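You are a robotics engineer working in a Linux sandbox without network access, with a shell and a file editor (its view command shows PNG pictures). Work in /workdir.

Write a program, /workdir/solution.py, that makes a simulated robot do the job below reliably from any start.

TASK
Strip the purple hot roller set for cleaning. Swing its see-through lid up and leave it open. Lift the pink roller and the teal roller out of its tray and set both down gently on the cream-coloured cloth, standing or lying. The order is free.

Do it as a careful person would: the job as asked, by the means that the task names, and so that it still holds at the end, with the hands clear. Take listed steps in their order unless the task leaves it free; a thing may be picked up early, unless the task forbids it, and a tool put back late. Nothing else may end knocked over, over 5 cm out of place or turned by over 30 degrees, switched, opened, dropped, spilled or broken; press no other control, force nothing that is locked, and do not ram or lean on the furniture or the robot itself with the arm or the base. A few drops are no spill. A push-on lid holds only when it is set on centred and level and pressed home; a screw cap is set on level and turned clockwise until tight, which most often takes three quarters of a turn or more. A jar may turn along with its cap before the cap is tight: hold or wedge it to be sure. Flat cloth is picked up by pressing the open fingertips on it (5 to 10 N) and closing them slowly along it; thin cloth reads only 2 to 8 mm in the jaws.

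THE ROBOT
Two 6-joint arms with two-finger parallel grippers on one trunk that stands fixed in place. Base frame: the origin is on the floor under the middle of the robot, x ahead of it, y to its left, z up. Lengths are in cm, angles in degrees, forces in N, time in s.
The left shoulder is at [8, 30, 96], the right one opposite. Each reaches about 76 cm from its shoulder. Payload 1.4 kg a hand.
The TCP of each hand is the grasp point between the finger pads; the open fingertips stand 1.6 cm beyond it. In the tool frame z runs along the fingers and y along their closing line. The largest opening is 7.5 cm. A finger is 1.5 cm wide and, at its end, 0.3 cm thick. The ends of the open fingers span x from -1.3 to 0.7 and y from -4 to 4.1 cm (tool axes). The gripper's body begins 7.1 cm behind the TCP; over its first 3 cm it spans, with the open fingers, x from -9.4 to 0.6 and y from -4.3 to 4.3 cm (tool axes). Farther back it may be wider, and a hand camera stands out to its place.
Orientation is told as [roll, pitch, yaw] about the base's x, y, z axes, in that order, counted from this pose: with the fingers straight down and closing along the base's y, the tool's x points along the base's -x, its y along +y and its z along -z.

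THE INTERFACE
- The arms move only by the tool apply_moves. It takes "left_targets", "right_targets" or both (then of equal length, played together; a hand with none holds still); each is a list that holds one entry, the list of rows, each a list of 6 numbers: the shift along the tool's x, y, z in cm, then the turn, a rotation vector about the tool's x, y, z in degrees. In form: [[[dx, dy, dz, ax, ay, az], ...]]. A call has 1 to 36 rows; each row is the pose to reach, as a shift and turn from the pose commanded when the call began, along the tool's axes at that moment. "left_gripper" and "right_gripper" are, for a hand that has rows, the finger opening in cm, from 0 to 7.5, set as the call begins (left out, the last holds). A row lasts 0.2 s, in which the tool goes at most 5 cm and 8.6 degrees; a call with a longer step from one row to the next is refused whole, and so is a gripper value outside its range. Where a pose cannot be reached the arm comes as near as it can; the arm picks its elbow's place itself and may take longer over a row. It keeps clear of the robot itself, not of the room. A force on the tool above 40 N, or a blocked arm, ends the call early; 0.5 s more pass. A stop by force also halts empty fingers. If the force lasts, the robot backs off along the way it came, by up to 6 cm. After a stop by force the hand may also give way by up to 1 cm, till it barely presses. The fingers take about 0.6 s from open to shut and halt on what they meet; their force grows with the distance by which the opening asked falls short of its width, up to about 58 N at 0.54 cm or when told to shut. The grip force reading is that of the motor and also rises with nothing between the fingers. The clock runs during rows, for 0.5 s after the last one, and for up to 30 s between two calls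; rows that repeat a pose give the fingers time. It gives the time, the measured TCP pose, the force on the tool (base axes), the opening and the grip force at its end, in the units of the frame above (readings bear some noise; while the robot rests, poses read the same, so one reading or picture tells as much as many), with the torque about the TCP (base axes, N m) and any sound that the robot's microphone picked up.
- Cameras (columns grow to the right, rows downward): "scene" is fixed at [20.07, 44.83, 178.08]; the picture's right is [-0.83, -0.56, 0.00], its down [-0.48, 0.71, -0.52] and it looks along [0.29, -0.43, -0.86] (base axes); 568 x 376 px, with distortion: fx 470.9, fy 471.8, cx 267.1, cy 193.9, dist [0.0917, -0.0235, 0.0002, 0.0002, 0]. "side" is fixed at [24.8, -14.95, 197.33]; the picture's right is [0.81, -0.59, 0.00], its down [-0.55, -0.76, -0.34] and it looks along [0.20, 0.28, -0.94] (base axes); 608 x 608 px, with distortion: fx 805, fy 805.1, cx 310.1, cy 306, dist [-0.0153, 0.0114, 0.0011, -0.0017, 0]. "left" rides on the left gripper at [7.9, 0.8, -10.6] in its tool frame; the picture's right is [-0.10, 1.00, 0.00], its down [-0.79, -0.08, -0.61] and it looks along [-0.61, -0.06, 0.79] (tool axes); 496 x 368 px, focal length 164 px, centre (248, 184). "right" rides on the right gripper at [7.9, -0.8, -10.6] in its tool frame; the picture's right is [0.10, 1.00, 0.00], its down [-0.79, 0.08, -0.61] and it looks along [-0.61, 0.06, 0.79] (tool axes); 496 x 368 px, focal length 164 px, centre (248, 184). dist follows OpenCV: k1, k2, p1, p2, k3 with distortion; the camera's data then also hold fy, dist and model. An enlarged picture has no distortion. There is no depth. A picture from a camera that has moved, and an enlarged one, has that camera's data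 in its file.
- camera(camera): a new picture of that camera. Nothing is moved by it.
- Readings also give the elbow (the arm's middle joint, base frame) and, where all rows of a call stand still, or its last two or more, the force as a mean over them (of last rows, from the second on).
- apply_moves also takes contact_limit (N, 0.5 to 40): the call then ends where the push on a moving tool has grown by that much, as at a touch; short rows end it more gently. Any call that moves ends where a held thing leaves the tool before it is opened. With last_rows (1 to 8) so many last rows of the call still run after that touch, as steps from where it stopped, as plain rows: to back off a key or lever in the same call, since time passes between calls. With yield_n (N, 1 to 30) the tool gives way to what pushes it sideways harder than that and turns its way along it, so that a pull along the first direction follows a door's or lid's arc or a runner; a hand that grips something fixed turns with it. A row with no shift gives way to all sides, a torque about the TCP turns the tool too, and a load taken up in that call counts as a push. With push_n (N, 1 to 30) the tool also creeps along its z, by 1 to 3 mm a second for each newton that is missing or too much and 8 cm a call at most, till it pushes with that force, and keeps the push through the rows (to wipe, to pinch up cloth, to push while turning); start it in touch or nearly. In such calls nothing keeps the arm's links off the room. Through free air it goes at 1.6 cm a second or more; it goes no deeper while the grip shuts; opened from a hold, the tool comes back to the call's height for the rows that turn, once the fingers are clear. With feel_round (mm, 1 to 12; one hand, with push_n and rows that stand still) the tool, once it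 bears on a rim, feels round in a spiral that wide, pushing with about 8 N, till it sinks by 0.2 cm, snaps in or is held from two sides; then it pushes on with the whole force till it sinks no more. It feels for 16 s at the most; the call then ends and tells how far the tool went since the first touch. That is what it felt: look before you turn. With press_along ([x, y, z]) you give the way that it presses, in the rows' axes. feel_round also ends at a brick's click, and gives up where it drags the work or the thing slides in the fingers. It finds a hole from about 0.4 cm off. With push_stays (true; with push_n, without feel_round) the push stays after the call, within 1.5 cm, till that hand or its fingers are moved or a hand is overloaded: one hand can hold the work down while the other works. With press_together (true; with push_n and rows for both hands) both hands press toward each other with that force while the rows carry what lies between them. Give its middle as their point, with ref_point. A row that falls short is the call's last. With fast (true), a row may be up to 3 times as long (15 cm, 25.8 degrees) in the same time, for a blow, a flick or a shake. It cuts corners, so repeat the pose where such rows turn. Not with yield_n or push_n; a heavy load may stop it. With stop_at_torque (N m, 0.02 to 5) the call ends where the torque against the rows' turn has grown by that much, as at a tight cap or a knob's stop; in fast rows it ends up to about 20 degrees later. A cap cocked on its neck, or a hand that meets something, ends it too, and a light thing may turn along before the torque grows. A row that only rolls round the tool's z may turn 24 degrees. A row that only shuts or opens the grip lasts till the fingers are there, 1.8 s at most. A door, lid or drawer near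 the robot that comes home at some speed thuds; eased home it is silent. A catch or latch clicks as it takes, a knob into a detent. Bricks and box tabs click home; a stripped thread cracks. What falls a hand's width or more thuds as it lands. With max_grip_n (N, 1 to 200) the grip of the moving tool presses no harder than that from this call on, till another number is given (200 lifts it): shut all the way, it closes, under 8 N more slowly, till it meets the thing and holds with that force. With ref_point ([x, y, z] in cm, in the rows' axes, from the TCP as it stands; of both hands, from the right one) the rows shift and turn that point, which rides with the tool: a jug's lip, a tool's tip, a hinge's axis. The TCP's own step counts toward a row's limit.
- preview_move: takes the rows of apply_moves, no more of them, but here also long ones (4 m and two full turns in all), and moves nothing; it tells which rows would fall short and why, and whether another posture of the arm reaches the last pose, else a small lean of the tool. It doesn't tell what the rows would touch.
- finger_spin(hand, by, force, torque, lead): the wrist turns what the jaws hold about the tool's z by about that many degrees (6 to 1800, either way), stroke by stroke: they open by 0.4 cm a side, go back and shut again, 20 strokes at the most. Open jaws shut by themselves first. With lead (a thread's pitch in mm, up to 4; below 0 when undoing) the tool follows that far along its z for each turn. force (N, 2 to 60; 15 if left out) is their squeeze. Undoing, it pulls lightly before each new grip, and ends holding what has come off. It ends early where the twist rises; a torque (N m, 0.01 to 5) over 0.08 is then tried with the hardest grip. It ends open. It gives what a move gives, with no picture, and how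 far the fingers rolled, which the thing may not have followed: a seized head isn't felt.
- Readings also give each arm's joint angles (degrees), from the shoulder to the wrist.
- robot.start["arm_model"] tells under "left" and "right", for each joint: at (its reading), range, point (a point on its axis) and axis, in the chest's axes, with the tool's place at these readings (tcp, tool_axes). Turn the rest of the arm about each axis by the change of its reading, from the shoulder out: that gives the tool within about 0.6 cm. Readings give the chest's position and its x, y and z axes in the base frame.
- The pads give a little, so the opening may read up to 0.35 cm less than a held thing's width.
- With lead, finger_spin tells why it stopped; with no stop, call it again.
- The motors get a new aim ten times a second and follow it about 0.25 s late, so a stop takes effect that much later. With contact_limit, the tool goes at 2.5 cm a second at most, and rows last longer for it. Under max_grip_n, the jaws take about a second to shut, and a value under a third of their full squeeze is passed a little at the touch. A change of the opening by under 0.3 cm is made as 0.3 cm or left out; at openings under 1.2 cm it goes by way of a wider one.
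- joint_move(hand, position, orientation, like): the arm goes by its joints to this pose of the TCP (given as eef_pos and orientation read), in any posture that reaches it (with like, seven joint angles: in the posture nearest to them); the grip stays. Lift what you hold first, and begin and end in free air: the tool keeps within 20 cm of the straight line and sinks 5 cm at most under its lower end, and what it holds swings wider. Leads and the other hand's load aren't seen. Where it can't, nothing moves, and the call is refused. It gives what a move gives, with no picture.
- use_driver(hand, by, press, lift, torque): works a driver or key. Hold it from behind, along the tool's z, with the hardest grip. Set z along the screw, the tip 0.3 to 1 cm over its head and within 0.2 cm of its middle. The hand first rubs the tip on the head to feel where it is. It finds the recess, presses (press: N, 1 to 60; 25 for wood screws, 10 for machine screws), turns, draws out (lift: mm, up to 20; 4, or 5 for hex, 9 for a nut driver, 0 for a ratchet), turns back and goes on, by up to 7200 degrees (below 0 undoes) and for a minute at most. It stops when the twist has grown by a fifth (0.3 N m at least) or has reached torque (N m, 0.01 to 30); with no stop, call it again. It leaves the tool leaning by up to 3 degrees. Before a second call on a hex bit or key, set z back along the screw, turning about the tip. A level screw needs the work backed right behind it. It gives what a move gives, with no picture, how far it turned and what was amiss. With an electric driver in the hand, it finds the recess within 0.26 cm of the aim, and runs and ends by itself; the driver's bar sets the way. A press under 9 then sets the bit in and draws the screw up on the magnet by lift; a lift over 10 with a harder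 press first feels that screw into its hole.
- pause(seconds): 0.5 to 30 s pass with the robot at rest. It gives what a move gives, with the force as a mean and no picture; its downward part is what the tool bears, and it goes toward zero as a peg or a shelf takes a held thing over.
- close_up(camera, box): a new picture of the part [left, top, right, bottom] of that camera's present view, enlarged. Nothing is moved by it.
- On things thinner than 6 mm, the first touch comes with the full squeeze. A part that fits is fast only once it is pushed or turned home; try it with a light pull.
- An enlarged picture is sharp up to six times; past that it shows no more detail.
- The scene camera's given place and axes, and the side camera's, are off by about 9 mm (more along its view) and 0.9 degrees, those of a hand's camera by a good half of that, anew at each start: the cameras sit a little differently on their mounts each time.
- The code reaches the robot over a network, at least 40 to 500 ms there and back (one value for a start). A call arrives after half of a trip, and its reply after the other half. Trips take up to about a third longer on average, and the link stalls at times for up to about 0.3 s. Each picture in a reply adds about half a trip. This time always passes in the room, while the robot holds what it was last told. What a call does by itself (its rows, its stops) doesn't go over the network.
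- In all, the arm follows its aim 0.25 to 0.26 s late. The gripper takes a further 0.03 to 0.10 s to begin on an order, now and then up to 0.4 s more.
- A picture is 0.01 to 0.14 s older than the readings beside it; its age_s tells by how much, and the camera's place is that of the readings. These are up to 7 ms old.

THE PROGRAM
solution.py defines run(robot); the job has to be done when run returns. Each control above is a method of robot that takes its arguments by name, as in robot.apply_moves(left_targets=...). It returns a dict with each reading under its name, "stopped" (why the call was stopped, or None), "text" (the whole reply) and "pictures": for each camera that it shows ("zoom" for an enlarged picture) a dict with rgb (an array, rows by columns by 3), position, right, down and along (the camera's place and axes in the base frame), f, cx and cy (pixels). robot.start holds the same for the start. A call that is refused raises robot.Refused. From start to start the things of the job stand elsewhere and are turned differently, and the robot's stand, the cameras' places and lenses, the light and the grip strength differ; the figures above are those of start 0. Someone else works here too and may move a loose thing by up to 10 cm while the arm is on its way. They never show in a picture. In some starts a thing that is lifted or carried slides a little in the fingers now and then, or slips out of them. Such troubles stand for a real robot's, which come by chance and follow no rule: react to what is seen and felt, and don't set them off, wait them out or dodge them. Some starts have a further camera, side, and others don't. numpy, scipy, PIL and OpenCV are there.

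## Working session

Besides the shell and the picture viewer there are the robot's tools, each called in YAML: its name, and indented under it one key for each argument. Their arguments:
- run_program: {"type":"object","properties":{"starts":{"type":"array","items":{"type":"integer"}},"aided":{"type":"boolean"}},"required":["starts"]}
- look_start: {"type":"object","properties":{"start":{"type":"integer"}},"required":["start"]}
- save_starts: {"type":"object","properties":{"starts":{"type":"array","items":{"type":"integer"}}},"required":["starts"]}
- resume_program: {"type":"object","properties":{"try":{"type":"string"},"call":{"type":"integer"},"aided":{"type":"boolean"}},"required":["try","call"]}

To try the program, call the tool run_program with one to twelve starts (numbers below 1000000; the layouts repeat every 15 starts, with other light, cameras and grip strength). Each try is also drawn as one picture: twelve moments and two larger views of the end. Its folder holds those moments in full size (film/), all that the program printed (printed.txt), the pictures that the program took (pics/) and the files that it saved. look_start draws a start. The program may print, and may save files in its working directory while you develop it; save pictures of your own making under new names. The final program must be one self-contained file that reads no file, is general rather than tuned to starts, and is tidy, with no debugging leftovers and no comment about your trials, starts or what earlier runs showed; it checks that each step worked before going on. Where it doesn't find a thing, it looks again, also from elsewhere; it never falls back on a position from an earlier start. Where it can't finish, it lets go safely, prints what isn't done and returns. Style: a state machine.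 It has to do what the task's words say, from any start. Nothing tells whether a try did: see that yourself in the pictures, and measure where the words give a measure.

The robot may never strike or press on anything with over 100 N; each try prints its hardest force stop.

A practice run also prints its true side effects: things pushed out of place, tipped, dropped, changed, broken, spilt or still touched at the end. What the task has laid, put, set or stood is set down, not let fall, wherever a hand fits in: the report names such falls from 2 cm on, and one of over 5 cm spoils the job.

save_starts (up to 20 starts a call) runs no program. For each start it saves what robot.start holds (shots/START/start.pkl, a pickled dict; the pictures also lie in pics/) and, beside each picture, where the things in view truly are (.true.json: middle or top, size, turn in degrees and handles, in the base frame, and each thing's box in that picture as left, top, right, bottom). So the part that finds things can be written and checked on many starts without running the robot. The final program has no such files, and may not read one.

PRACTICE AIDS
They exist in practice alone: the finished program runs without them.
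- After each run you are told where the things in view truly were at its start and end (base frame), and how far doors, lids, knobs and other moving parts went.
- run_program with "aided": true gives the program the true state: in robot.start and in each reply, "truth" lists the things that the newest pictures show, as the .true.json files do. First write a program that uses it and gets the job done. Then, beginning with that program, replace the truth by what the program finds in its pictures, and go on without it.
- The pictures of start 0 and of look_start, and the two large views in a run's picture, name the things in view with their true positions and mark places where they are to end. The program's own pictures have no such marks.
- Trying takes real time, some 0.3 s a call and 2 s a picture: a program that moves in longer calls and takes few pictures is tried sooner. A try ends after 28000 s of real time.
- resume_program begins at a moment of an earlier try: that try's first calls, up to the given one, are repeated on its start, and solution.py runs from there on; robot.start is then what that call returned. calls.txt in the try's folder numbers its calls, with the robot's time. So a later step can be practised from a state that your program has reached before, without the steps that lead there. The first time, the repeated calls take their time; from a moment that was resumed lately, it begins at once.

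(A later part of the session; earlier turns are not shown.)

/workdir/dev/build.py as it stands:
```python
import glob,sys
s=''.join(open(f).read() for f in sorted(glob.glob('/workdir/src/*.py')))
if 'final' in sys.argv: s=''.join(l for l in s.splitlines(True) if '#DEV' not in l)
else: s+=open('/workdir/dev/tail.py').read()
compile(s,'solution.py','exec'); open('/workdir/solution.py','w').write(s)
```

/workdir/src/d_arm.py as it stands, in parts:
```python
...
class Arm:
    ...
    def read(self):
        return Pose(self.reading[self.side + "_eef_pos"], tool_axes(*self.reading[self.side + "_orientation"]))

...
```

```bash
cd /workdir && python3 dev/build.py && cat > dev/summ.py <<'E'
import sys,re
for run in sys.argv[1:]:
    N=open(run+'/notes.txt').read().split('\n'); o=[]
    held=[l for l in N if ' held ' in l]
    lows=[];cur=[]
    for l in N:
        if ' lower ' in l: cur.append(float(l.split()[-1]))
        elif cur and ' move ' not in l: lows.append('%d:%.1f'%(len(cur),cur[-1])); cur=[]
    vals=[float(l.split()[3]) for l in N if re.match(r'\d+ roller ',l)]
    fits=[float(l.split()[-3]) for l in N if ' fit ' in l]
    gaps=[float(l.split()[3]) for l in N if ' route ' in l]
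    print(run[5:],'low',*lows,'| roller min %.2f'%min(vals,default=0),'| route min %.1f'%min(gaps,default=0),'| lid',*[l.split('lid')[-1] for l in N if re.match(r'\d+ lid ',l)],'| plans',*[l.split()[2]+l.split()[3] for l in N if ' plan ' in l and len(l.split())>3],'| cloth %.2f'%min([float(l.split()[2]) for l in N if ' cloth ' in l],default=0))
E
```

```text
(no output)
```

run_program:
  starts: [9,10,11,13,14,22]
  aided: true

```text
start 9: the program ran to its end; ended at 158 s after 91 calls; force stops 0; side effects: none; picture: runs/015_start9/film.png
truly, at the start (base frame, cm): hot roller lid middle [57.9, 11.0, 100.7], turned to -0.0 degrees (shut 0.0, open 95.0); hair roller middle [54.9, 12.5, 99.1], turned 34.0 degrees; cotton handkerchief middle [48.7, -17.7, 90.1], its own corners [[62.9, -31.5, 90.1], [62.7, -5.5, 90.2], [36.2, -5.0, 90.1], [36.4, -31.0, 90.5]], 100% lying open; hair roller middle [61.1, 6.4, 99.1], turned 12.0 degrees; blue washcloth middle [51.8, 40.1, 90.3], its own corners [[66.2, 30.2, 90.3], [62.1, 53.7, 90.3], [38.2, 49.8, 90.3], [42.4, 26.2, 90.4]], 100% lying open; hot roller set power switch middle [50.1, 4.5, 92.8], turned to -24.0 degrees (shut -24.0, open 24.0); hot roller set middle [58.0, 11.0, 94.2], turned -90.0 degrees; spin dryer power switch middle [60.1, 54.5, 110.6], turned to -24.0 degrees (shut -24.0, open 24.0); counter scale tare button middle [72.4, 26.5, 91.9], slid to -0.0 (shut 0.0, open 0.2)
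truly, at the end (base frame, cm): hot roller lid middle [69.5, 11.0, 102.9], turned to 92.0 degrees (shut 0.0, open 95.0); hair roller middle [47.5, -20.6, 93.1], turned 11.0 degrees; cotton handkerchief middle [48.7, -17.7, 90.1], its own corners [[62.8, -31.5, 90.1], [62.7, -5.5, 90.2], [36.2, -5.0, 90.1], [36.4, -31.0, 90.5]], 100% lying open; hair roller middle [45.1, -12.8, 93.1], turned -16.0 degrees; blue washcloth middle [51.8, 40.1, 90.3], its own corners [[66.2, 30.2, 90.3], [62.1, 53.7, 90.3], [38.2, 49.8, 90.3], [42.4, 26.2, 90.4]], 100% lying open
truly, parts that move: hot roller lid turns from 0 (shut) to 95 (open) degrees: -0 at the start, -0 to 92.3 on the way, 92 at the end; hot roller set power switch turns from -24 (shut) to 24 (open) degrees: -24 at the start, -24 to -24 on the way, -24 at the end; spin dryer power switch turns from -24 (shut) to 24 (open) degrees: -24 at the start, -24 to -24 on the way, -24 at the end; counter scale tare button slides from 0 (shut) to 2 (open) mm: -0 at the start, -0 to -0 on the way, -0 at the end; folding counter side top drawer slides from 0 (shut) to 360 (open) mm: 0 at the start, 0 to 0 on the way, 0 at the end; steam iron heat dial turns from 0 (shut) to 270 (open) degrees: 0 at the start, 0 to 0 on the way, 0 at the end
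Done: the lid stands open and both rollers rest on the cloth.

start 10: the program ran to its end; ended at 218 s after 105 calls; force stops 0; side effects: none; picture: runs/015_start10/film.png
truly, at the start (base frame, cm): hot roller lid middle [62.9, 11.0, 100.7], turned to -0.0 degrees (shut 0.0, open 95.0); hair roller middle [61.0, 16.4, 99.1], turned 62.0 degrees; cotton handkerchief middle [53.7, -17.7, 90.1], its own corners [[67.9, -31.5, 90.1], [67.7, -5.5, 90.2], [41.2, -5.0, 90.1], [41.4, -31.0, 90.5]], 100% lying open; hair roller middle [60.6, 3.6, 99.1], turned 29.0 degrees; blue washcloth middle [56.8, 40.1, 90.3], its own corners [[71.2, 30.2, 90.3], [67.1, 53.7, 90.3], [43.2, 49.8, 90.3], [47.4, 26.2, 90.4]], 100% lying open; hot roller set power switch middle [55.1, 4.5, 92.8], turned to -24.0 degrees (shut -24.0, open 24.0); folding counter side top drawer middle [58.6, -10.8, 74.2], slid to 0.0 (shut 0.0, open 36.0); hot roller set middle [63.0, 11.0, 94.2], turned -90.0 degrees; folding counter cupboard right door middle [41.8, 35.9, 47.5], turned to 0.0 degrees (shut 0.0, open 105.0)
truly, at the end (base frame, cm): hot roller lid middle [74.4, 11.0, 102.9], turned to 91.6 degrees (shut 0.0, open 95.0); hair roller middle [50.1, -19.7, 93.1], turned 15.0 degrees; cotton handkerchief middle [53.7, -17.7, 90.1], its own corners [[67.9, -31.5, 90.1], [67.7, -5.5, 90.2], [41.2, -5.0, 90.1], [41.4, -31.0, 90.5]], 100% lying open; hair roller middle [55.8, -13.3, 93.1], turned 2.0 degrees; blue washcloth middle [56.8, 40.1, 90.3], its own corners [[71.2, 30.2, 90.3], [67.1, 53.7, 90.3], [43.2, 49.8, 90.3], [47.4, 26.2, 90.4]], 100% lying open
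truly, parts that move: hot roller lid turns from 0 (shut) to 95 (open) degrees: -0 at the start, -0 to 91.6 on the way, 91.6 at the end; hot roller set power switch turns from -24 (shut) to 24 (open) degrees: -24 at the start, -24 to -24 on the way, -24 at the end; folding counter side top drawer slides from 0 (shut) to 360 (open) mm: 0 at the start, 0 to 0 on the way, 0 at the end; folding counter cupboard right door turns from 0 (shut) to 105 (open) degrees: 0 at the start, 0 to 0 on the way, 0 at the end; counter scale tare button slides from 0 (shut) to 2 (open) mm: -0 at the start, -0 to -0 on the way, -0 at the end; steam iron heat dial turns from 0 (shut) to 270 (open) degrees: 0 at the start, 0 to 0 on the way, 0 at the end; spin dryer power switch turns from -24 (shut) to 24 (open) degrees: -24 at the start, -24 to -24 on the way, -24 at the end
PICK: the hand does not see the set where it was
Done: the lid stands open and both rollers rest on the cloth.

start 11: the program ran to its end; ended at 133 s after 78 calls; force stops 0; side effects: none; picture: runs/015_start11/film.png
truly, at the start (base frame, cm): hot roller lid middle [57.9, 11.0, 100.7], turned to -0.0 degrees (shut 0.0, open 95.0); hair roller middle [60.6, 13.4, 99.1], turned -176.0 degrees; cotton handkerchief middle [48.7, -17.7, 90.1], its own corners [[62.9, -31.5, 90.1], [62.7, -5.5, 90.2], [36.2, -5.0, 90.1], [36.4, -31.0, 90.5]], 100% lying open; hair roller middle [57.7, 8.1, 99.1], turned 171.0 degrees; blue washcloth middle [51.8, 40.1, 90.3], its own corners [[66.2, 30.2, 90.3], [62.1, 53.7, 90.3], [38.2, 49.8, 90.3], [42.4, 26.2, 90.4]], 100% lying open; hot roller set power switch middle [50.1, 4.5, 92.8], turned to -24.0 degrees (shut -24.0, open 24.0); hot roller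 set middle [58.0, 11.0, 94.2], turned -90.0 degrees; spin dryer power switch middle [60.1, 54.5, 110.6], turned to -24.0 degrees (shut -24.0, open 24.0); counter scale tare button middle [72.4, 26.5, 91.9], slid to -0.0 (shut 0.0, open 0.2)
truly, at the end (base frame, cm): hot roller lid middle [69.7, 11.0, 102.7], turned to 93.7 degrees (shut 0.0, open 95.0); hair roller middle [49.6, -14.4, 93.1], turned 157.0 degrees; cotton handkerchief middle [48.7, -17.7, 90.1], its own corners [[62.8, -31.5, 90.1], [62.7, -5.5, 90.2], [36.2, -5.0, 90.1], [36.4, -31.0, 90.5]], 100% lying open; hair roller middle [45.5, -22.1, 93.1], turned 141.0 degrees; blue washcloth middle [51.8, 40.1, 90.3], its own corners [[66.2, 30.2, 90.3], [62.1, 53.7, 90.3], [38.2, 49.8, 90.3], [42.4, 26.2, 90.4]], 100% lying open; spin dryer power switch middle [60.1, 54.5, 110.6], turned to -24.0 degrees (shut -24.0, open 24.0); catch cup middle [45.0, 77.0, 94.3], turned 90.0 degrees
truly, parts that move: hot roller lid turns from 0 (shut) to 95 (open) degrees: -0 at the start, -0 to 93.7 on the way, 93.7 at the end; hot roller set power switch turns from -24 (shut) to 24 (open) degrees: -24 at the start, -24 to -24 on the way, -24 at the end; spin dryer power switch turns from -24 (shut) to 24 (open) degrees: -24 at the start, -24 to -24 on the way, -24 at the end; counter scale tare button slides from 0 (shut) to 2 (open) mm: -0 at the start, -0 to -0 on the way, -0 at the end; folding counter side top drawer slides from 0 (shut) to 360 (open) mm: 0 at the start, 0 to 0 on the way, 0 at the end; steam iron heat dial turns from 0 (shut) to 270 (open) degrees: 0 at the start, 0 to 0 on the way, 0 at the end; folding counter side second drawer slides from 0 (shut) to 360 (open) mm: 0 at the start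, 0 to 0 on the way, 0 at the end
Done: the lid stands open and both rollers rest on the cloth.

start 13: the program ran to its end; ended at 139 s after 77 calls; force stops 0; side effects: none; picture: runs/015_start13/film.png
truly, at the start (base frame, cm): hot roller lid middle [57.9, 11.0, 100.7], turned to -0.0 degrees (shut 0.0, open 95.0); hair roller middle [57.0, 14.7, 99.1], turned -140.0 degrees; cotton handkerchief middle [48.7, -17.7, 90.1], its own corners [[62.9, -31.5, 90.1], [62.7, -5.5, 90.2], [36.2, -5.0, 90.1], [36.4, -31.0, 90.5]], 100% lying open; hair roller middle [60.1, 7.8, 99.1], turned -97.0 degrees; blue washcloth middle [51.8, 40.1, 90.3], its own corners [[66.2, 30.2, 90.3], [62.1, 53.7, 90.3], [38.2, 49.8, 90.3], [42.4, 26.2, 90.4]], 100% lying open; hot roller set power switch middle [50.1, 4.5, 92.8], turned to -24.0 degrees (shut -24.0, open 24.0); hot roller set middle [58.0, 11.0, 94.2], turned -90.0 degrees; spin dryer power switch middle [60.1, 54.5, 110.6], turned to -24.0 degrees (shut -24.0, open 24.0); counter scale tare button middle [72.4, 26.5, 91.9], slid to -0.0 (shut 0.0, open 0.2)
truly, at the end (base frame, cm): hot roller lid middle [69.3, 11.0, 103.0], turned to 90.6 degrees (shut 0.0, open 95.0); hair roller middle [47.4, -20.8, 93.1], turned -173.0 degrees; cotton handkerchief middle [48.7, -17.7, 90.1], its own corners [[62.8, -31.5, 90.1], [62.7, -5.5, 90.2], [36.2, -5.0, 90.1], [36.4, -31.0, 90.5]], 100% lying open; hair roller middle [51.5, -13.6, 93.1], turned -119.0 degrees; blue washcloth middle [51.8, 40.1, 90.3], its own corners [[66.2, 30.2, 90.3], [62.1, 53.7, 90.3], [38.2, 49.8, 90.3], [42.4, 26.2, 90.4]], 100% lying open
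truly, parts that move: hot roller lid turns from 0 (shut) to 95 (open) degrees: -0 at the start, -0 to 90.6 on the way, 90.6 at the end; hot roller set power switch turns from -24 (shut) to 24 (open) degrees: -24 at the start, -24 to -24 on the way, -24 at the end; spin dryer power switch turns from -24 (shut) to 24 (open) degrees: -24 at the start, -24 to -24 on the way, -24 at the end; counter scale tare button slides from 0 (shut) to 2 (open) mm: -0 at the start, -0 to -0 on the way, -0 at the end; folding counter side top drawer slides from 0 (shut) to 360 (open) mm: 0 at the start, 0 to 0 on the way, 0 at the end; steam iron heat dial turns from 0 (shut) to 270 (open) degrees: 0 at the start, 0 to 0 on the way, 0 at the end; folding counter side second drawer slides from 0 (shut) to 360 (open) mm: 0 at the start, 0 to 0 on the way, 0 at the end
Done: the lid stands open and both rollers rest on the cloth.

start 14: the program ran to its end; ended at 164 s after 86 calls; force stops 0; side effects: none; picture: runs/015_start14/film.png
truly, at the start (base frame, cm): hot roller lid middle [57.9, 11.0, 100.7], turned to -0.0 degrees (shut 0.0, open 95.0); hair roller middle [56.8, 4.4, 99.1], turned -8.0 degrees; cotton handkerchief middle [48.7, -17.7, 90.1], its own corners [[62.9, -31.5, 90.1], [62.7, -5.5, 90.2], [36.2, -5.0, 90.1], [36.4, -31.0, 90.5]], 100% lying open; hair roller middle [58.6, 9.9, 99.1], turned -57.0 degrees; blue washcloth middle [51.8, 40.1, 90.3], its own corners [[66.2, 30.2, 90.3], [62.1, 53.7, 90.3], [38.2, 49.8, 90.3], [42.4, 26.2, 90.4]], 100% lying open; hot roller set power switch middle [50.1, 4.5, 92.8], turned to -24.0 degrees (shut -24.0, open 24.0); hot roller set middle [58.0, 11.0, 94.2], turned -90.0 degrees; spin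 dryer power switch middle [60.1, 54.5, 110.6], turned to -24.0 degrees (shut -24.0, open 24.0)
truly, at the end (base frame, cm): hot roller lid middle [69.4, 11.0, 102.9], turned to 91.6 degrees (shut 0.0, open 95.0); hair roller middle [47.1, -21.2, 93.1], turned -46.0 degrees; cotton handkerchief middle [48.7, -17.7, 90.1], its own corners [[62.9, -31.5, 90.1], [62.7, -5.5, 90.2], [36.2, -5.0, 90.1], [36.4, -31.0, 90.5]], 100% lying open; hair roller middle [51.1, -13.8, 93.1], turned -85.0 degrees; blue washcloth middle [51.8, 40.1, 90.3], its own corners [[66.2, 30.2, 90.3], [62.1, 53.7, 90.3], [38.2, 49.8, 90.3], [42.4, 26.2, 90.4]], 100% lying open
truly, parts that move: hot roller lid turns from 0 (shut) to 95 (open) degrees: -0 at the start, -0 to 91.6 on the way, 91.6 at the end; hot roller set power switch turns from -24 (shut) to 24 (open) degrees: -24 at the start, -24 to -24 on the way, -24 at the end; spin dryer power switch turns from -24 (shut) to 24 (open) degrees: -24 at the start, -24 to -24 on the way, -24 at the end; folding counter side top drawer slides from 0 (shut) to 360 (open) mm: 0 at the start, 0 to 0 on the way, 0 at the end; counter scale tare button slides from 0 (shut) to 2 (open) mm: -0 at the start, -0 to -0 on the way, -0 at the end; steam iron heat dial turns from 0 (shut) to 270 (open) degrees: 0 at the start, 0 to 0 on the way, 0 at the end; folding counter side second drawer slides from 0 (shut) to 360 (open) mm: 0 at the start, 0 to 0 on the way, 0 at the end
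Done: the lid stands open and both rollers rest on the cloth.

start 22: the program ran to its end; ended at 163 s after 88 calls; force stops 0; side effects: none; picture: runs/015_start22/film.png
truly, at the start (base frame, cm): hot roller lid middle [57.9, 16.0, 100.7], turned to -0.0 degrees (shut 0.0, open 95.0); hair roller middle [56.6, 17.5, 99.1], turned -54.0 degrees; cotton handkerchief middle [48.7, -12.7, 90.1], its own corners [[62.9, -26.5, 90.1], [62.7, -0.5, 90.2], [36.2, 0.0, 90.1], [36.4, -26.0, 90.5]], 100% lying open; hair roller middle [56.2, 23.8, 99.1], turned 0.0 degrees; blue washcloth middle [51.8, 45.1, 90.3], its own corners [[66.2, 35.2, 90.3], [62.1, 58.7, 90.3], [38.2, 54.8, 90.3], [42.4, 31.2, 90.4]], 100% lying open; hot roller set power switch middle [50.1, 9.5, 92.8], turned to -24.0 degrees (shut -24.0, open 24.0); hot roller set middle [58.0, 16.0, 94.2], turned -90.0 degrees; folding counter side top drawer middle [53.6, -5.8, 74.2], slid to 0.0 (shut 0.0, open 36.0); folding counter cupboard right door middle [36.8, 40.9, 47.5], turned to 0.0 degrees (shut 0.0, open 105.0); spin dryer power switch middle [60.1, 59.5, 110.6], turned to -24.0 degrees (shut -24.0, open 24.0); counter scale tare button middle [72.4, 31.5, 91.9], slid to -0.0 (shut 0.0, open 0.2); steam iron middle [75.0, -15.0, 97.6], turned -90.0 degrees; steam iron heat dial middle [75.0, -16.5, 97.9], turned to 0.0 degrees (shut 0.0, open 270.0)
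truly, at the end (base frame, cm): hot roller lid middle [69.8, 16.0, 102.6], turned to 95.0 degrees (shut 0.0, open 95.0); hair roller middle [46.9, -16.8, 93.1], turned -85.0 degrees; cotton handkerchief middle [48.7, -12.7, 90.1], its own corners [[62.8, -26.5, 90.1], [62.7, -0.5, 90.2], [36.2, 0.0, 90.1], [36.4, -26.0, 90.5]], 100% lying open; hair roller middle [51.0, -8.5, 93.1], turned -50.0 degrees; blue washcloth middle [51.8, 45.1, 90.3], its own corners [[66.2, 35.2, 90.3], [62.1, 58.7, 90.3], [38.2, 54.8, 90.3], [42.4, 31.2, 90.4]], 100% lying open; spin dryer power switch middle [60.1, 59.5, 110.6], turned to -24.0 degrees (shut -24.0, open 24.0); catch cup middle [45.0, 82.0, 94.3], turned 90.0 degrees
truly, parts that move: hot roller lid turns from 0 (shut) to 95 (open) degrees: -0 at the start, -0 to 95 on the way, 95 at the end; hot roller set power switch turns from -24 (shut) to 24 (open) degrees: -24 at the start, -24 to -24 on the way, -24 at the end; folding counter side top drawer slides from 0 (shut) to 360 (open) mm: 0 at the start, 0 to 0 on the way, 0 at the end; folding counter cupboard right door turns from 0 (shut) to 105 (open) degrees: 0 at the start, 0 to 0 on the way, 0 at the end; spin dryer power switch turns from -24 (shut) to 24 (open) degrees: -24 at the start, -24 to -24 on the way, -24 at the end; counter scale tare button slides from 0 (shut) to 2 (open) mm: -0 at the start, -0 to -0 on the way, -0 at the end; steam iron heat dial turns from 0 (shut) to 270 (open) degrees: 0 at the start, 0 to 0 on the way, 0 at the end; folding counter side second drawer slides from 0 (shut) to 360 (open) mm: 0 at the start, 0 to 0 on the way, 0 at the end
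Done: the lid stands open and both rollers rest on the cloth.
```

```bash
cd /workdir && wc -l src/*.py && cat src/g_job.py
```

```text
  110 src/a_geom.py
  115 src/b_view.py
  170 src/c_case.py
  260 src/d_arm.py
  199 src/e_things.py
  198 src/f_scene.py
  349 src/g_job.py
 1401 total
# ---------------------------------------------------------------- the job

PINCH, PINCH_IN_TOOL = np.array([-7.7, 0.0, 6.9]), np.array([-0.1, 0.0, 1.0])
LID_AIM, LID_OPEN = 90.0, 79.0
TAB_FORCE, ROLLER_FORCE = 14, 15
LIFT, HOVER = 4.0, 4.0
MOST_SETBACKS = 12


class State(enum.Enum):
    FIND_SET = enum.auto()
    OPEN_LID = enum.auto()
    SURVEY = enum.auto()
    PICK = enum.auto()
    SET_DOWN = enum.auto()
    RECOVER = enum.auto()
    GIVE_UP = enum.auto()
    DONE = enum.auto()


class Job:
    """The state machine. Each state's method returns the next state, or raises a Setback."""

    def __init__(self, robot):
        self.robot = robot
        self.arms = [Arm(robot, side) for side in ("left", "right")]
        self.scene = Scene(robot, self.arms)
        self.arm, self.plan, self.held, self.taken_at = self.arms[0], None, None, None
        self.near_views, self.set_down_gently = [], set()

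    def run(self):
        steps = {State.FIND_SET: self.find_set, State.OPEN_LID: self.open_lid, State.SURVEY: self.survey,
                 State.PICK: self.pick, State.SET_DOWN: self.set_down, State.RECOVER: self.recover,
                 State.GIVE_UP: self.give_up}
        state, setbacks = State.FIND_SET, 0
        for _ in range(80):
            try:
                note('state', state.name)  #DEV
                state = steps[state]()
            except (Setback, self.robot.Refused) as setback:
                print(f"{state.name}: {setback}")
                note('setback', setback)  #DEV
                setbacks += 1
                state = State.RECOVER if setbacks <= MOST_SETBACKS else State.GIVE_UP
            if state is State.DONE:
                return
        self.give_up()

    # ---- getting about

    def go(self, arm, goal, opening=None, step=3.0):
        if goal is None:
            raise Setback(f"a place lies beyond the {arm.side} arm's reach")
        if self.scene.case is None:
            goals = [arm.pose.shifted(UP * max(0, goal.p[2] - 2 - arm.pose.p[2])), goal]
        else:
            goals = self.scene.route(arm, goal, opening, self.held if arm is self.arm else None)
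        arm.travel(goals, step, opening)

    def rest(self, *arms):
        """Bring arms up and to their own sides, where they hide nothing."""
        for arm in arms:
            place = arm.chain.shoulder + (20, 16 * arm.sign, 12) + arm.drift
            if np.linalg.norm(arm.pose.p - place) > 4:
                self.go(arm, arm.leaning(place, 20, arm.bearing(place)))

    def use(self, arm):
        self.rest(*[other for other in self.arms if other is not arm])
        self.arm = arm
        return arm

    def face_set(self, arm):
        """Look into the tray from before the set."""
        place = self.scene.case.pose.at((-16, 4 * arm.sign, 16))
        self.go(self.use(arm), arm.leaning(place, 45, (arm.bearing(place) + self.scene.case.yaw) / 2), 7.0)
        return self.scene.register(arm, whole=True)

    def look_around(self):
        """Pictures of the counter from high up, from each hand in turn."""
        for arm, inward in itertools.product(self.arms, (0, 25)):
            place = arm.chain.shoulder + (30, -inward * arm.sign, 20)
            self.go(self.use(arm), arm.leaning(place, 40, -15 * arm.sign), 7.0)
            yield arm.look()

    # ---- the states

    def find_set(self):
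        self.rest(*self.arms)
        if not (self.scene.find_case(self.scene.fixed_views(), 0.5)
                or any(self.scene.find_case({"hand": view}, 3) for view in self.look_around())):
            raise Setback("the roller set is not seen")
        return State.OPEN_LID

    def pinch(self, arm, angle, lean):
        case = Case(self.scene.case.pose, angle)
        return arm.leaning(case.lid.at(PINCH), lean, case.yaw, PINCH_IN_TOOL, 0.5)

    def open_lid(self):
        scene = self.scene
        able = [(lean_of(end), arm) for arm in self.arms for end in [self.pinch(arm, LID_AIM, 58)] if end]
        arm = self.use(min(able, key=lambda pair: pair[0])[1] if able else self.arms[int(scene.case.pose.p[1] < 0)])
        self.take_tab(arm)
        self.swing_lid(arm, scene.case.angle, LID_AIM)
        scene.overview()
        note('lid', scene.case)  #DEV
        if scene.case.quality and scene.case.angle < LID_AIM - 1:
            self.swing_lid(arm, LID_AIM, LID_AIM + min(LID_AIM + 1 - scene.case.angle, 7))
        arm.release(7.0)
        arm.move([arm.pose.shifted(0.8 * UP - 6 * scene.case.pose.R[:, 0])], 1.5)
        self.near_views = [self.face_set(arm)]
        if scene.case.angle < LID_OPEN:
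            raise Setback("the lid is not fully up")
        return State.SURVEY

    def swing_lid(self, arm, start, end):
        """Lead the pinched tab along its arc."""
        scene = self.scene
        angles = [angle for angle in np.linspace(start, end, int((end - start) / 3) + 2)[1:]
                  if self.pinch(arm, angle, 58)]
        if not angles:
            raise Setback("the lid's arc lies beyond reach")
        leans = np.linspace(lean_of(arm.pose), lean_of(self.pinch(arm, angles[-1], 58)), len(angles))
        arc = [self.pinch(arm, angle, lean) or self.pinch(arm, angle, 58) for angle, lean in zip(angles, leans)]
        try:
            for first in range(0, len(arc), 11):
                arm.trim[:3] += 0.5 * (SAG * (1 - angles[first] / 60) - arm.trim[:3])
                arm.move(arc[first:first + 11], 1.0, rest=0)
                note('arc', arm, scene.case.pose.local(arm.pose.at(PINCH_IN_TOOL)) - HINGE)  #DEV
        finally:
            tab, shut = scene.case.pose.local(arm.pose.at(PINCH_IN_TOOL)) - HINGE, PINCH - HINGE
            scene.case = Case(scene.case.pose, heading((-tab[0], tab[2])) - heading((-shut[0], shut[2])))

    def take_tab(self, arm):
        """Close in on the lid's tab, looking at each stage, and pinch it by its ends."""
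        scene = self.scene

        def before(distance):
            pinch = self.pinch(arm, scene.case.angle, 58)
            if pinch is None:
                raise Setback("the lid's tab lies beyond reach")
            away = -unit(scene.case.pose.R[:, 0] + 0.5 * scene.case.lid.R[:, 0])
            rise = 0.4 * max(distance - 3, 0) * (scene.case.angle < 45)
            return arm.eased(pinch.shifted(distance * away + rise * UP), spare=0.3) or pinch.shifted(distance * away)

        self.go(arm, before(13), 7.0)
        scene.register(arm)
        arm.travel([before(6)], 2.0)
        scene.register(arm)
        for distance in (2.3, 0):
            arm.move([before(distance)], 0.8)
            arm.settle(before(distance), 0.3)
            scene.register(arm)
            arm.settle(before(distance))
        note('pinch', arm, before(0))  #DEV
        arm.grip(TAB_FORCE)
        if not 4.5 < arm.opening < 5.3:
            raise Setback("the tab is not between the fingers")

    def survey(self):
        """See how things stand, and choose what to do next."""
        scene = self.scene
        self.rest(*self.arms)
        fixed, near, self.near_views = scene.overview(), self.near_views, []
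        if scene.case.angle < LID_OPEN:
            return State.OPEN_LID
        elsewhere = self.look_around()
        while True:
            scene.find_rollers(fixed, near)
            scene.cloth = find_cloth(fixed, scene.case) or find_cloth(fixed + near, scene.case)
            if scene.cloth and len(scene.rollers) == len(COLOURS):
                break
            view = next(elsewhere, None)
            if view is None:
                break
            near.append(balance(view, scene.case))
        if scene.cloth is None:
            raise Setback("the cloth is not seen")
        self.set_down_gently &= {colour for colour, roller in scene.rollers.items() if scene.on_cloth(roller)}
        if len(self.set_down_gently) == len(COLOURS):
            self.rest(*self.arms)
            print("Done: the lid stands open and both rollers rest on the cloth.")
            return State.DONE
        self.plan = scene.plan_pick([r for colour, r in scene.rollers.items() if colour not in self.set_down_gently])
        if self.plan is None:
            raise Setback("no roller that is still to be moved is seen within reach")
        return State.PICK

    def sight_roller(self, view, colour, spread):
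        """Update a roller's place from a near picture; tells whether it is about where it was, or hidden."""
        scene = self.scene
        roller, other = scene.rollers[colour], scene.other(colour)
        height, reach = (0.2, 2 * spread) if scene.case.in_tray(roller.middle) else (spread, 4 * spread)
        guess = slide_roller(view, roller, scene.case, other, reach)
        swing = 0.5 if roller.standing else 10
        seen, share = refine_roller(view, guess, scene.case, [spread, spread, height, 0.5, 0.5, swing], other)
        note('sight', colour, seen.middle, guess.middle - roller.middle, seen.middle - roller.middle, share)  #DEV
        if share is not None and share > 0.55:
            scene.rollers[colour] = seen
        return share is None or share > 0.55

    def check_rollers(self, arm, colour, spread):
        """Look from the hand whether the rollers still stand as planned."""
        scene = self.scene
        roller, other = scene.rollers[colour], scene.other(colour)
        in_tray = scene.case.in_tray(roller.middle)
        view = scene.register(arm) if in_tray else balance(arm.look(roller.points()), scene.case)
        self.near_views = [view]
        if not self.sight_roller(view, colour, spread):
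            raise Setback(f"the {colour} roller is not where it was")
        if in_tray and other is not None and scene.case.in_tray(other.middle):
            beside, share = refine_roller(view, other, scene.case, [0.25, 0.25, 0.15, 0.5, 0.5, 0.5], roller)
            note('other', beside.middle, beside.middle - other.middle, share)  #DEV
            if share is not None and share < 0.3:
                raise Setback(f"the {other.colour} roller is not where it was")
            scene.rollers[other.colour] = beside if share and share > 0.6 else other

    def sight_held(self, arm):
        """See how the roller lies in the fingers."""
        expected = self.held.carried(arm.pose)
        view = arm.look(expected.points())
        seen, share = refine_roller(view, expected, self.scene.case, [0.4, 0.4, 0.8, 8, 8, 8])
        note('held', arm, self.held.middle, self.held.axis, '->', arm.pose.local(seen.middle), seen.axis @ arm.pose.R, share)  #DEV
        if share and share > 0.6:
            self.held = seen.carried(arm.pose.inverse())

    def pick(self):
        scene = self.scene
        arm, planned, planned_grasp, opening = self.plan
        colour = planned.colour

        def before(distance):
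            roller = scene.rollers[colour]
            swing = 0 if planned.standing else heading(roller.axis) - heading(planned.axis)
            grasp = planned_grasp.nudged(np.r_[roller.middle - planned.middle, swing * UP])
            return grasp.shifted(-distance * grasp.R[:, 2])

        if not arm.registered:
            self.face_set(arm)
        self.go(self.use(arm), arm.eased(before(9), spare=0.3), 7.0)
        self.check_rollers(arm, colour, 0.8)
        arm.move([before(4.5)], 1.2, opening=opening)
        self.check_rollers(arm, colour, 0.4)
        if scene.clearance([before(2), before(0)], opening, skip=colour).min() < -0.3:
            raise Setback("the way to the roller is not free")
        arm.settle(before(4.5), (0.4, 0.4, 0.6), 3)
        arm.move([before(0)], 0.8)
        self.sight_roller(balance(arm.look(scene.rollers[colour].points()), scene.case), colour, 0.3)
        arm.settle(before(0), (0.4, 0.35, 0.6), 3)
        note('grasp', arm, before(0))  #DEV
        arm.grip(ROLLER_FORCE)
        self.held, self.taken_at, self.near_views = scene.rollers[colour].carried(arm.pose.inverse()), arm.pose, []
        self.held.middle[1] = 0
        self.check_hold()
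        arm.travel([arm.pose.shifted(LIFT * UP)], 1.0)
        self.check_hold()
        return State.SET_DOWN

    def check_hold(self):
        width = ROLLER_LENGTH if abs(self.held.axis[1]) > 0.7 else 2 * ROLLER_RADIUS
        if abs(self.arm.opening - width) > 0.6:
            raise Setback(f"the {self.held.colour} roller is not in the fingers")

    def set_down(self):
        scene, arm = self.scene, self.arm
        opening = min(arm.opening + 3, WIDE_OPEN)
        self.sight_held(arm)
        for _ in range(3):
            plan = scene.plan_set_down(arm, self.held, opening)
            if plan is None:
                raise Setback("no free place on the cloth is within reach")
            note('spot', plan[0], plan[1])  #DEV
            planned_for, hover = self.held, plan[1].shifted(HOVER * UP)
            self.go(arm, arm.eased(hover, spare=0.3), step=2.0)
            self.check_hold()
            self.sight_held(arm)
            cloth, scene.cloth = scene.cloth, find_cloth(scene.fixed_views().values(), scene.case, scene.cloth)
            if cloth is scene.cloth and np.linalg.norm(planned_for.axis - self.held.axis) < 0.1:
                break
        self.lower(arm, hover)
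        colour = self.held.colour
        self.let_go(arm, opening)
        self.set_down_gently.add(colour)
        return State.SURVEY

    def lower(self, arm, pose):
        """Lower the held roller from this pose, at last in small steps, until the soft arm no longer follows."""
        roller = self.held.carried(pose)
        height = roller.points()[:, 2].min() - self.scene.floor - TRAY[0][2] * self.scene.case.in_tray(roller.middle)
        levels = []
        for above in np.arange(2.0, -3.1, -0.5):
            arm.move([pose.shifted((above - height) * UP)], 0.5, rest=0)
            levels.append(arm.pose.p[2] - pose.p[2] + height)
            note('lower', arm, levels[-1])  #DEV
            if len(levels) > 2 and levels[-3] - levels[-1] < 0.35 and levels[-1] < 2.2:
                return self.check_hold()
        raise Setback("the roller meets nothing to rest on")

    def let_go(self, arm, opening):
        self.scene.rollers[self.held.colour], self.held = self.held.carried(arm.pose), None
        arm.release(arm.opening + 0.6)
        arm.release(opening)
        arm.move([arm.backed(7).shifted(UP)], 1.2)
        self.near_views = [balance(arm.look(), self.scene.case)]

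    def recover(self):
        """Keep a roller that is still held; else free the hand and start again from a fresh look."""
        scene, arm = self.scene, self.arm
        if self.held is not None:
            try:
                self.check_hold()
                arm.travel([arm.pose.shifted(2 * UP)], 1.0)
                return State.SET_DOWN
            except Setback:
                scene.rollers.pop(self.held.colour, None)
                self.held = None
        if scene.case is None:
            return State.FIND_SET
        if scene.clearance([arm.pose], arm.opening)[0] < 3 or arm.opening < 4:
            arm.release(min(max(arm.opening + 1, 4.5), 7.0))
            arm.travel([arm.backed(6).shifted(UP)], 1.2)
        self.rest(*self.arms)
        scene.overview()
        self.near_views.append(self.face_set(arm))
        return State.SURVEY

    def give_up(self):
        """Put down what is held, clear the hands and tell what is left."""
        for step in (self.put_back, lambda: self.rest(*self.arms)):
            try:
                step()
            except (Setback, self.robot.Refused) as setback:
                print(f"GIVE_UP: {setback}")
        left = [f"the {colour} roller is not set down on the cloth" for colour in COLOURS
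                if colour not in self.set_down_gently]
        if self.scene.case is None or self.scene.case.angle < LID_OPEN:
            left.insert(0, "the lid is not open")
        print("Not done:", "; ".join(left) or "the result could not be checked")
        return State.DONE

    def put_back(self):
        if self.held is not None:
            above = self.taken_at.shifted(HOVER * UP)
            self.go(self.arm, above, step=2.0)
            self.lower(self.arm, above)
            self.let_go(self.arm, min(self.arm.opening + 2, WIDE_OPEN))


def run(robot):
    Job(robot).run()
```

```bash
cd /workdir && cat runs/015_start10/notes.txt | head -80; cat dev/summ.py; python3 dev/summ.py runs/015* runs/014*
```

```text
0 state FIND_SET
1 move l p[ 25.87  45.93 104.27] o[  1. -20.  38.] lag[-0.13 -0.07 -0.14] w7.49 F[2. 0. 2.] 14 {}
2 move r p[ 25.96 -45.95 104.34] o[ -1. -20. -39.] lag[-0.04  0.05 -0.07] w7.49 F[ 2. -0.  2.] 14 {}
4 fit view case[60.63 11.61 88.94] yaw-0.4 lid0.1 0.93 0.93 0.10
4 fit view case[62.39 10.32 90.71] yaw-0.0 lid-0.1 0.79 0.79 0.08
4 state OPEN_LID
4 route 1 8.16 2.00
5 move l p[ 38.9   11.78 100.84] o[ -2. -58.   1.] lag[-0.13  0.02  0.06] w6.98 F[-2.  1.  0.] 16 {'left_gripper': 7.0}
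6 fit view case[63.48 10.41 90.52] yaw-0.1 lid-0.1 0.94 0.94 0.36
6 register l p[36.2  12.91 99.62] o[  0. -57.  -1.] lag[-0.13  0.02  0.06] w6.98 F[-2.  1.  0.] case[60.63 11.61 88.94] yaw-0.4 lid-0.1 drift[-2.7   1.13 -1.22] bend[-0.3  0.8  1. ]
7 move l p[45.59 11.86 97.78] o[  0. -57.  -0.] lag[-0.44  0.14 -0.18] w6.98 F[-3.  1. -1.] 10 {}
8 fit view case[60.7  12.08 88.95] yaw0.0 lid-0.0 0.90 0.90 0.90
8 register l p[45.35 11.53 97.48] o[  0. -58.  -0.] lag[-0.44  0.14 -0.18] w6.98 F[-3.  1. -1.] case[60.63 11.61 88.94] yaw-0.4 lid-0.0 drift[-2.94  0.8  -1.52] bend[ 0.1 -0.3  1.1]
9 move l p[49.57 11.59 96.88] o[ -0. -58.   0.] lag[-0.15 -0.1   0.11] w6.98 F[-6.  2. -2.] 7 {}
10 move l p[49.71 11.55 96.6 ] o[ -0. -58.   0.] lag[-0.15 -0.14  0.37] w6.98 F[-3.  1.  0.] 2 {}
11 move l p[49.89 11.56 96.58] o[ -1. -58.   0.] lag[ 0.03 -0.13  0.65] w6.98 F[ 0. -1.  2.] 2 {}
12 move l p[49.77 11.61 96.21] o[ -0. -58.   0.] lag[ 0.06 -0.08  0.55] w6.98 F[ 1. -0.  2.] 2 {}
13 fit view case[60.59 11.68 88.9 ] yaw-0.4 lid0.0 0.90 0.90 0.90
13 register l p[49.79 11.54 96.23] o[ -0. -59.   0.] lag[ 0.06 -0.08  0.55] w6.98 F[ 1. -0.  2.] case[60.63 11.61 88.94] yaw-0.4 lid0.0 drift[-2.92  0.73 -1.5 ] bend[ 0.1 -0.4  1.1]
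14 move l p[51.91 11.56 96.03] o[ -1. -59.   1.] lag[-0.1  -0.11  0.35] w6.98 F[-4.  1. -2.] 4 {}
15 fit view case[60.59 11.65 88.84] yaw-0.5 lid0.1 0.82 0.82 0.82
15 register l p[51.91 11.5  96.07] o[ -1. -59.   1.] lag[-0.1  -0.11  0.35] w6.98 F[-4.  1. -2.] case[60.63 11.61 88.94] yaw-0.4 lid0.1 drift[-2.92  0.67 -1.46] bend[ 0.  -0.8  1. ]
16 move l p[51.95 11.7  96.19] o[ -0. -58.   0.] lag[-0.07 -0.13  0.25] w6.98 F[-4.  2. -1.] 2 {}
16 pinch l p[51.95 11.7  96.19] o[ -0. -58.   0.] lag[-0.07 -0.13  0.25] w6.98 F[-4.  2. -1.] pose[52.03 11.67 96.32] o[  0. -58.  -0.]
17 move l p[51.89 11.72 96.1 ] o[ -0. -58.  -0.] lag[-0.13 -0.11  0.16] w4.99 F[-2. -1.  1.] 10 {'left_gripper': 0.0, 'max_grip_n': 14}
18 move l p[ 53.92  11.74 102.62] o[ -0. -62.   0.] lag[-0.78  0.01 -1.36] w4.99 F[-8.  4. -5.] 12 {}
18 arc l p[ 53.92  11.74 102.62] o[ -0. -62.   0.] lag[-0.78  0.01 -1.36] w4.99 F[-8.  4. -5.] [-12.48   0.08   7.09]
19 move l p[ 60.39  11.66 108.65] o[  1. -69.  -1.] lag[-0.75  0.01 -0.29] w4.99 F[-10.   4.  -4.] 11 {}
19 arc l p[ 60.39  11.66 108.65] o[  1. -69.  -1.] lag[-0.75  0.01 -0.29] w4.99 F[-10.   4.  -4.] [-5.97  0.04 13.25]
20 move l p[ 66.59  11.7  109.71] o[  0. -75.  -1.] lag[-0.44  0.11 -0.  ] w4.99 F[-9.  4. -4.] 8 {}
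20 arc l p[ 66.59  11.7  109.71] o[  0. -75.  -1.] lag[-0.44  0.11 -0.  ] w4.99 F[-9.  4. -4.] [ 0.25  0.13 14.41]
22 fit view case[60.71 11.51 89.  ] yaw0.8 lid92.9 0.98 0.95 0.98
22 fit view case[60.86 11.74 87.99] yaw-0.6 lid91.4 0.80 0.80 0.80
22 lid case[60.63 11.61 88.94] yaw-0.4 lid92.9
23 move l p[ 66.59  11.73 109.75] o[  0. -75.  -1.] lag[-0.44  0.14  0.04] w6.98 F[-0.  0.  0.] 4 {'left_gripper': 7.0}
24 move l p[ 60.85  11.87 109.83] o[  2. -75.  -3.] lag[ 0.26  0.08 -0.74] w6.98 F[ 6. -3.  3.] 6 {}
24 route 1 6.43 2.00
25 move l p[ 45.08  15.51 105.46] o[  0. -45. -11.] lag[ 0.42 -0.21  0.02] w6.98 F[ 4. -2.  2.] 8 {'left_gripper': 7.0}
26 fit view case[60.81 11.51 89.23] yaw0.4 lid91.2 0.90 0.86 0.90
26 register l p[ 45.32  15.99 105.46] o[ -1. -44. -11.] lag[ 0.42 -0.21  0.02] w6.98 F[ 4. -2.  2.] case[60.63 11.61 88.94] yaw-0.4 lid91.2 drift[-2.68  1.15 -1.46] bend[1.1 0.4 1. ]
26 state SURVEY
26 route 1 10.41 2.00
27 move l p[ 23.41  47.16 102.98] o[  0. -20.  45.] lag[0.09 0.01 0.03] w6.98 F[-1. -2. -2.] 17 {}
29 fit view case[60.61 11.5  88.52] yaw-1.0 lid93.0 0.99 0.99 0.99
29 fit view case[60.65 11.59 88.69] yaw-0.2 lid91.6 0.81 0.81 0.81
29 roller teal 0.89 teal[58.21  4.01 98.04] ax[0. 0. 1.] 534
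29 roller pink 0.89 pink[58.69 17.06 98.04] ax[0. 0. 1.] 659
29 cloth 1.43 [ 51.43 -17.33  88.94] 0 0.00
29 plan 2.43 r p[ 25.96 -45.95 104.34] o[ -1. -20. -39.] lag[-0.04  0.05 -0.07] w7.49 F[ 2. -0.  2.] teal[58.21  4.01 98.04] ax[0. 0. 1.] pose[58.21  4.01 99.54] o[ -0. -52.  49.] 5.50
29 state PICK
29 route 1 9.41 2.00
30 move r p[ 44.69   7.34 105.75] o[  0. -45.  21.] lag[ 0.09 -0.38  0.31] w6.98 F[-4. -5. -4.] 24 {'right_gripper': 7.0}
31 fit view case[63.14  9.45 89.19] yaw-4.2 lid89.6 0.91 0.91 0.21
31 register r p[ 41.91   8.26 104.99] o[ -0. -47.  26.] lag[ 0.09 -0.38  0.31] w6.98 F[-4. -5. -4.] case[60.63 11.61 88.94] yaw-0.4 lid89.6 drift[-2.78  0.92 -0.76] bend[-2.3 -1.4 -3.1]
31 route 1 5.26 2.00
32 move r p[ 53.29  -1.4  106.01] o[ -0. -52.  49.] lag[-0.27 -0.05  0.43] w6.98 F[-7. -3. -3.] 8 {'right_gripper': 7.0}
33 fit view case[60.01 12.05 88.32] yaw0.5 lid93.7 0.84 0.84 0.64
33 register r p[ 53.28  -1.62 106.55] o[ -2. -53.  49.] lag[-0.27 -0.05  0.43] w6.98 F[-7. -3. -3.] case[60.63 11.61 88.94] yaw-0.4 lid93.7 drift[-2.79  0.7  -0.22] bend[-0.9 -2.1 -3.5]
33 sight teal [58.38  4.42 98.05] [0.27 0.8  0.  ] [0.18 0.41 0.02] 1.00
33 other [58.78 17.02 98.07] [ 0.1  -0.03  0.03] 0.77
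34 move r p[ 56.14   1.39 101.84] o[  0. -51.  48.] lag[ 0.08 -0.35 -0.98] w5.50 F[ 3.  2. -1.] 6 {'right_gripper': 5.5}
35 fit view case[58.87 11.28 86.18] yaw-0.3 lid93.3 0.80 0.80 0.43
35 setback the hand does not see the set where it was
35 state RECOVER
36 move r p[ 56.27   1.46 103.3 ] o[ -1. -53.  49.] lag[ 0.21 -0.28  0.48] w6.51 F[-3. -2.  1.] 4 {'right_gripper': 6.5}
37 move r p[ 53.3   -1.9  107.73] o[ -0. -52.  49.] lag[ 0.2   0.2  -0.72] w6.51 F[ 1.  1. -1.] 8 {}
37 route 1 8.72 2.00
38 move r p[ 23.28 -45.15 104.27] o[  0. -20. -42.] lag[0.07 0.15 0.08] w6.51 F[-1.  2. -2.] 23 {}
40 fit view case[60.68 11.51 88.82] yaw-0.4 lid92.8 0.99 0.99 0.99
40 fit view case[60.63 11.61 88.92] yaw-0.4 lid91.6 0.84 0.84 0.84
40 route 1 9.52 2.00
41 move r p[ 44.74   7.47 106.18] o[  0. -48.  21.] lag[ 0.14 -0.25  0.75] w6.98 F[-0. -2.  0.] 24 {'right_gripper': 7.0}
42 fit view case[61.04 11.07 89.64] yaw-0.4 lid89.0 0.91 0.91 0.91
42 register r p[ 44.49   7.95 105.63] o[  1. -47.  21.] lag[ 0.14 -0.25  0.75] w6.98 F[-0. -2.  0.] case[60.63 11.61 88.94] yaw-0.4 lid89.0 drift[-3.04  1.18 -0.77] bend[-1.1 -1.6 -3.3]
42 state SURVEY
42 route 1 10.47 2.00
43 move r p[ 22.79 -44.79 103.43] o[ -0. -20. -41.] lag[-0.17  0.03 -0.21] w6.98 F[-1.  2. -3.] 24 {}
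45 fit view case[60.62 11.56 88.87] yaw-0.6 lid93.2 0.99 0.99 0.99
45 fit view case[60.63 11.61 88.92] yaw-0.4 lid91.7 0.84 0.84 0.84
45 roller teal 1.05 teal[58.18  4.15 98.04] ax[0. 0. 1.] 1162
import sys,re
for run in sys.argv[1:]:
    N=open(run+'/notes.txt').read().split('\n'); o=[]
    held=[l for l in N if ' held ' in l]
    lows=[];cur=[]
    for l in N:
        if ' lower ' in l: cur.append(float(l.split()[-1]))
        elif cur and ' move ' not in l: lows.append('%d:%.1f'%(len(cur),cur[-1])); cur=[]
    vals=[float(l.split()[3]) for l in N if re.match(r'\d+ roller ',l)]
    fits=[float(l.split()[-3]) for l in N if ' fit ' in l]
    gaps=[float(l.split()[3]) for l in N if ' route ' in l]
    print(run[5:],'low',*lows,'| roller min %.2f'%min(vals,default=0),'| route min %.1f'%min(gaps,default=0),'| lid',*[l.split('lid')[-1] for l in N if re.match(r'\d+ lid ',l)],'| plans',*[l.split()[2]+l.split()[3] for l in N if ' plan ' in l and len(l.split())>3],'| cloth %.2f'%min([float(l.split()[2]) for l in N if ' cloth ' in l],default=0))
015_start10 low 5:0.0 10:-0.5 | roller min 0.89 | route min 2.1 | lid 92.9 | plans 2.43r 2.41l 2.30r | cloth 0.91
015_start11 low 5:0.5 5:0.4 | roller min 0.73 | route min 2.3 | lid 86.7 | plans 2.45l 2.48l | cloth 0.82
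015_start13 low 4:0.8 4:0.7 | roller min 0.82 | route min 2.2 | lid 90.5 | plans 2.47l 2.48l | cloth 0.97
015_start14 low 9:-0.2 6:-0.0 | roller min 0.85 | route min 2.1 | lid 88.7 | plans 2.48r 2.48l | cloth 1.01
015_start22 low 6:0.4 7:0.4 | roller min 0.85 | route min 1.6 | lid 85.4 | plans 2.47l 2.33l | cloth 0.81
015_start9 low 9:-0.1 9:0.1 | roller min 0.78 | route min 1.2 | lid 90.3 | plans 2.47r 2.46l | cloth 1.19Traceback (most recent call last):
  File "/workdir/dev/summ.py", line 7, in <module>
    if ' lower ' in l: cur.append(float(l.split()[-1]))
                                  ~~~~~^^^^^^^^^^^^^^^
ValueError: could not convert string to float: '2.]'
```

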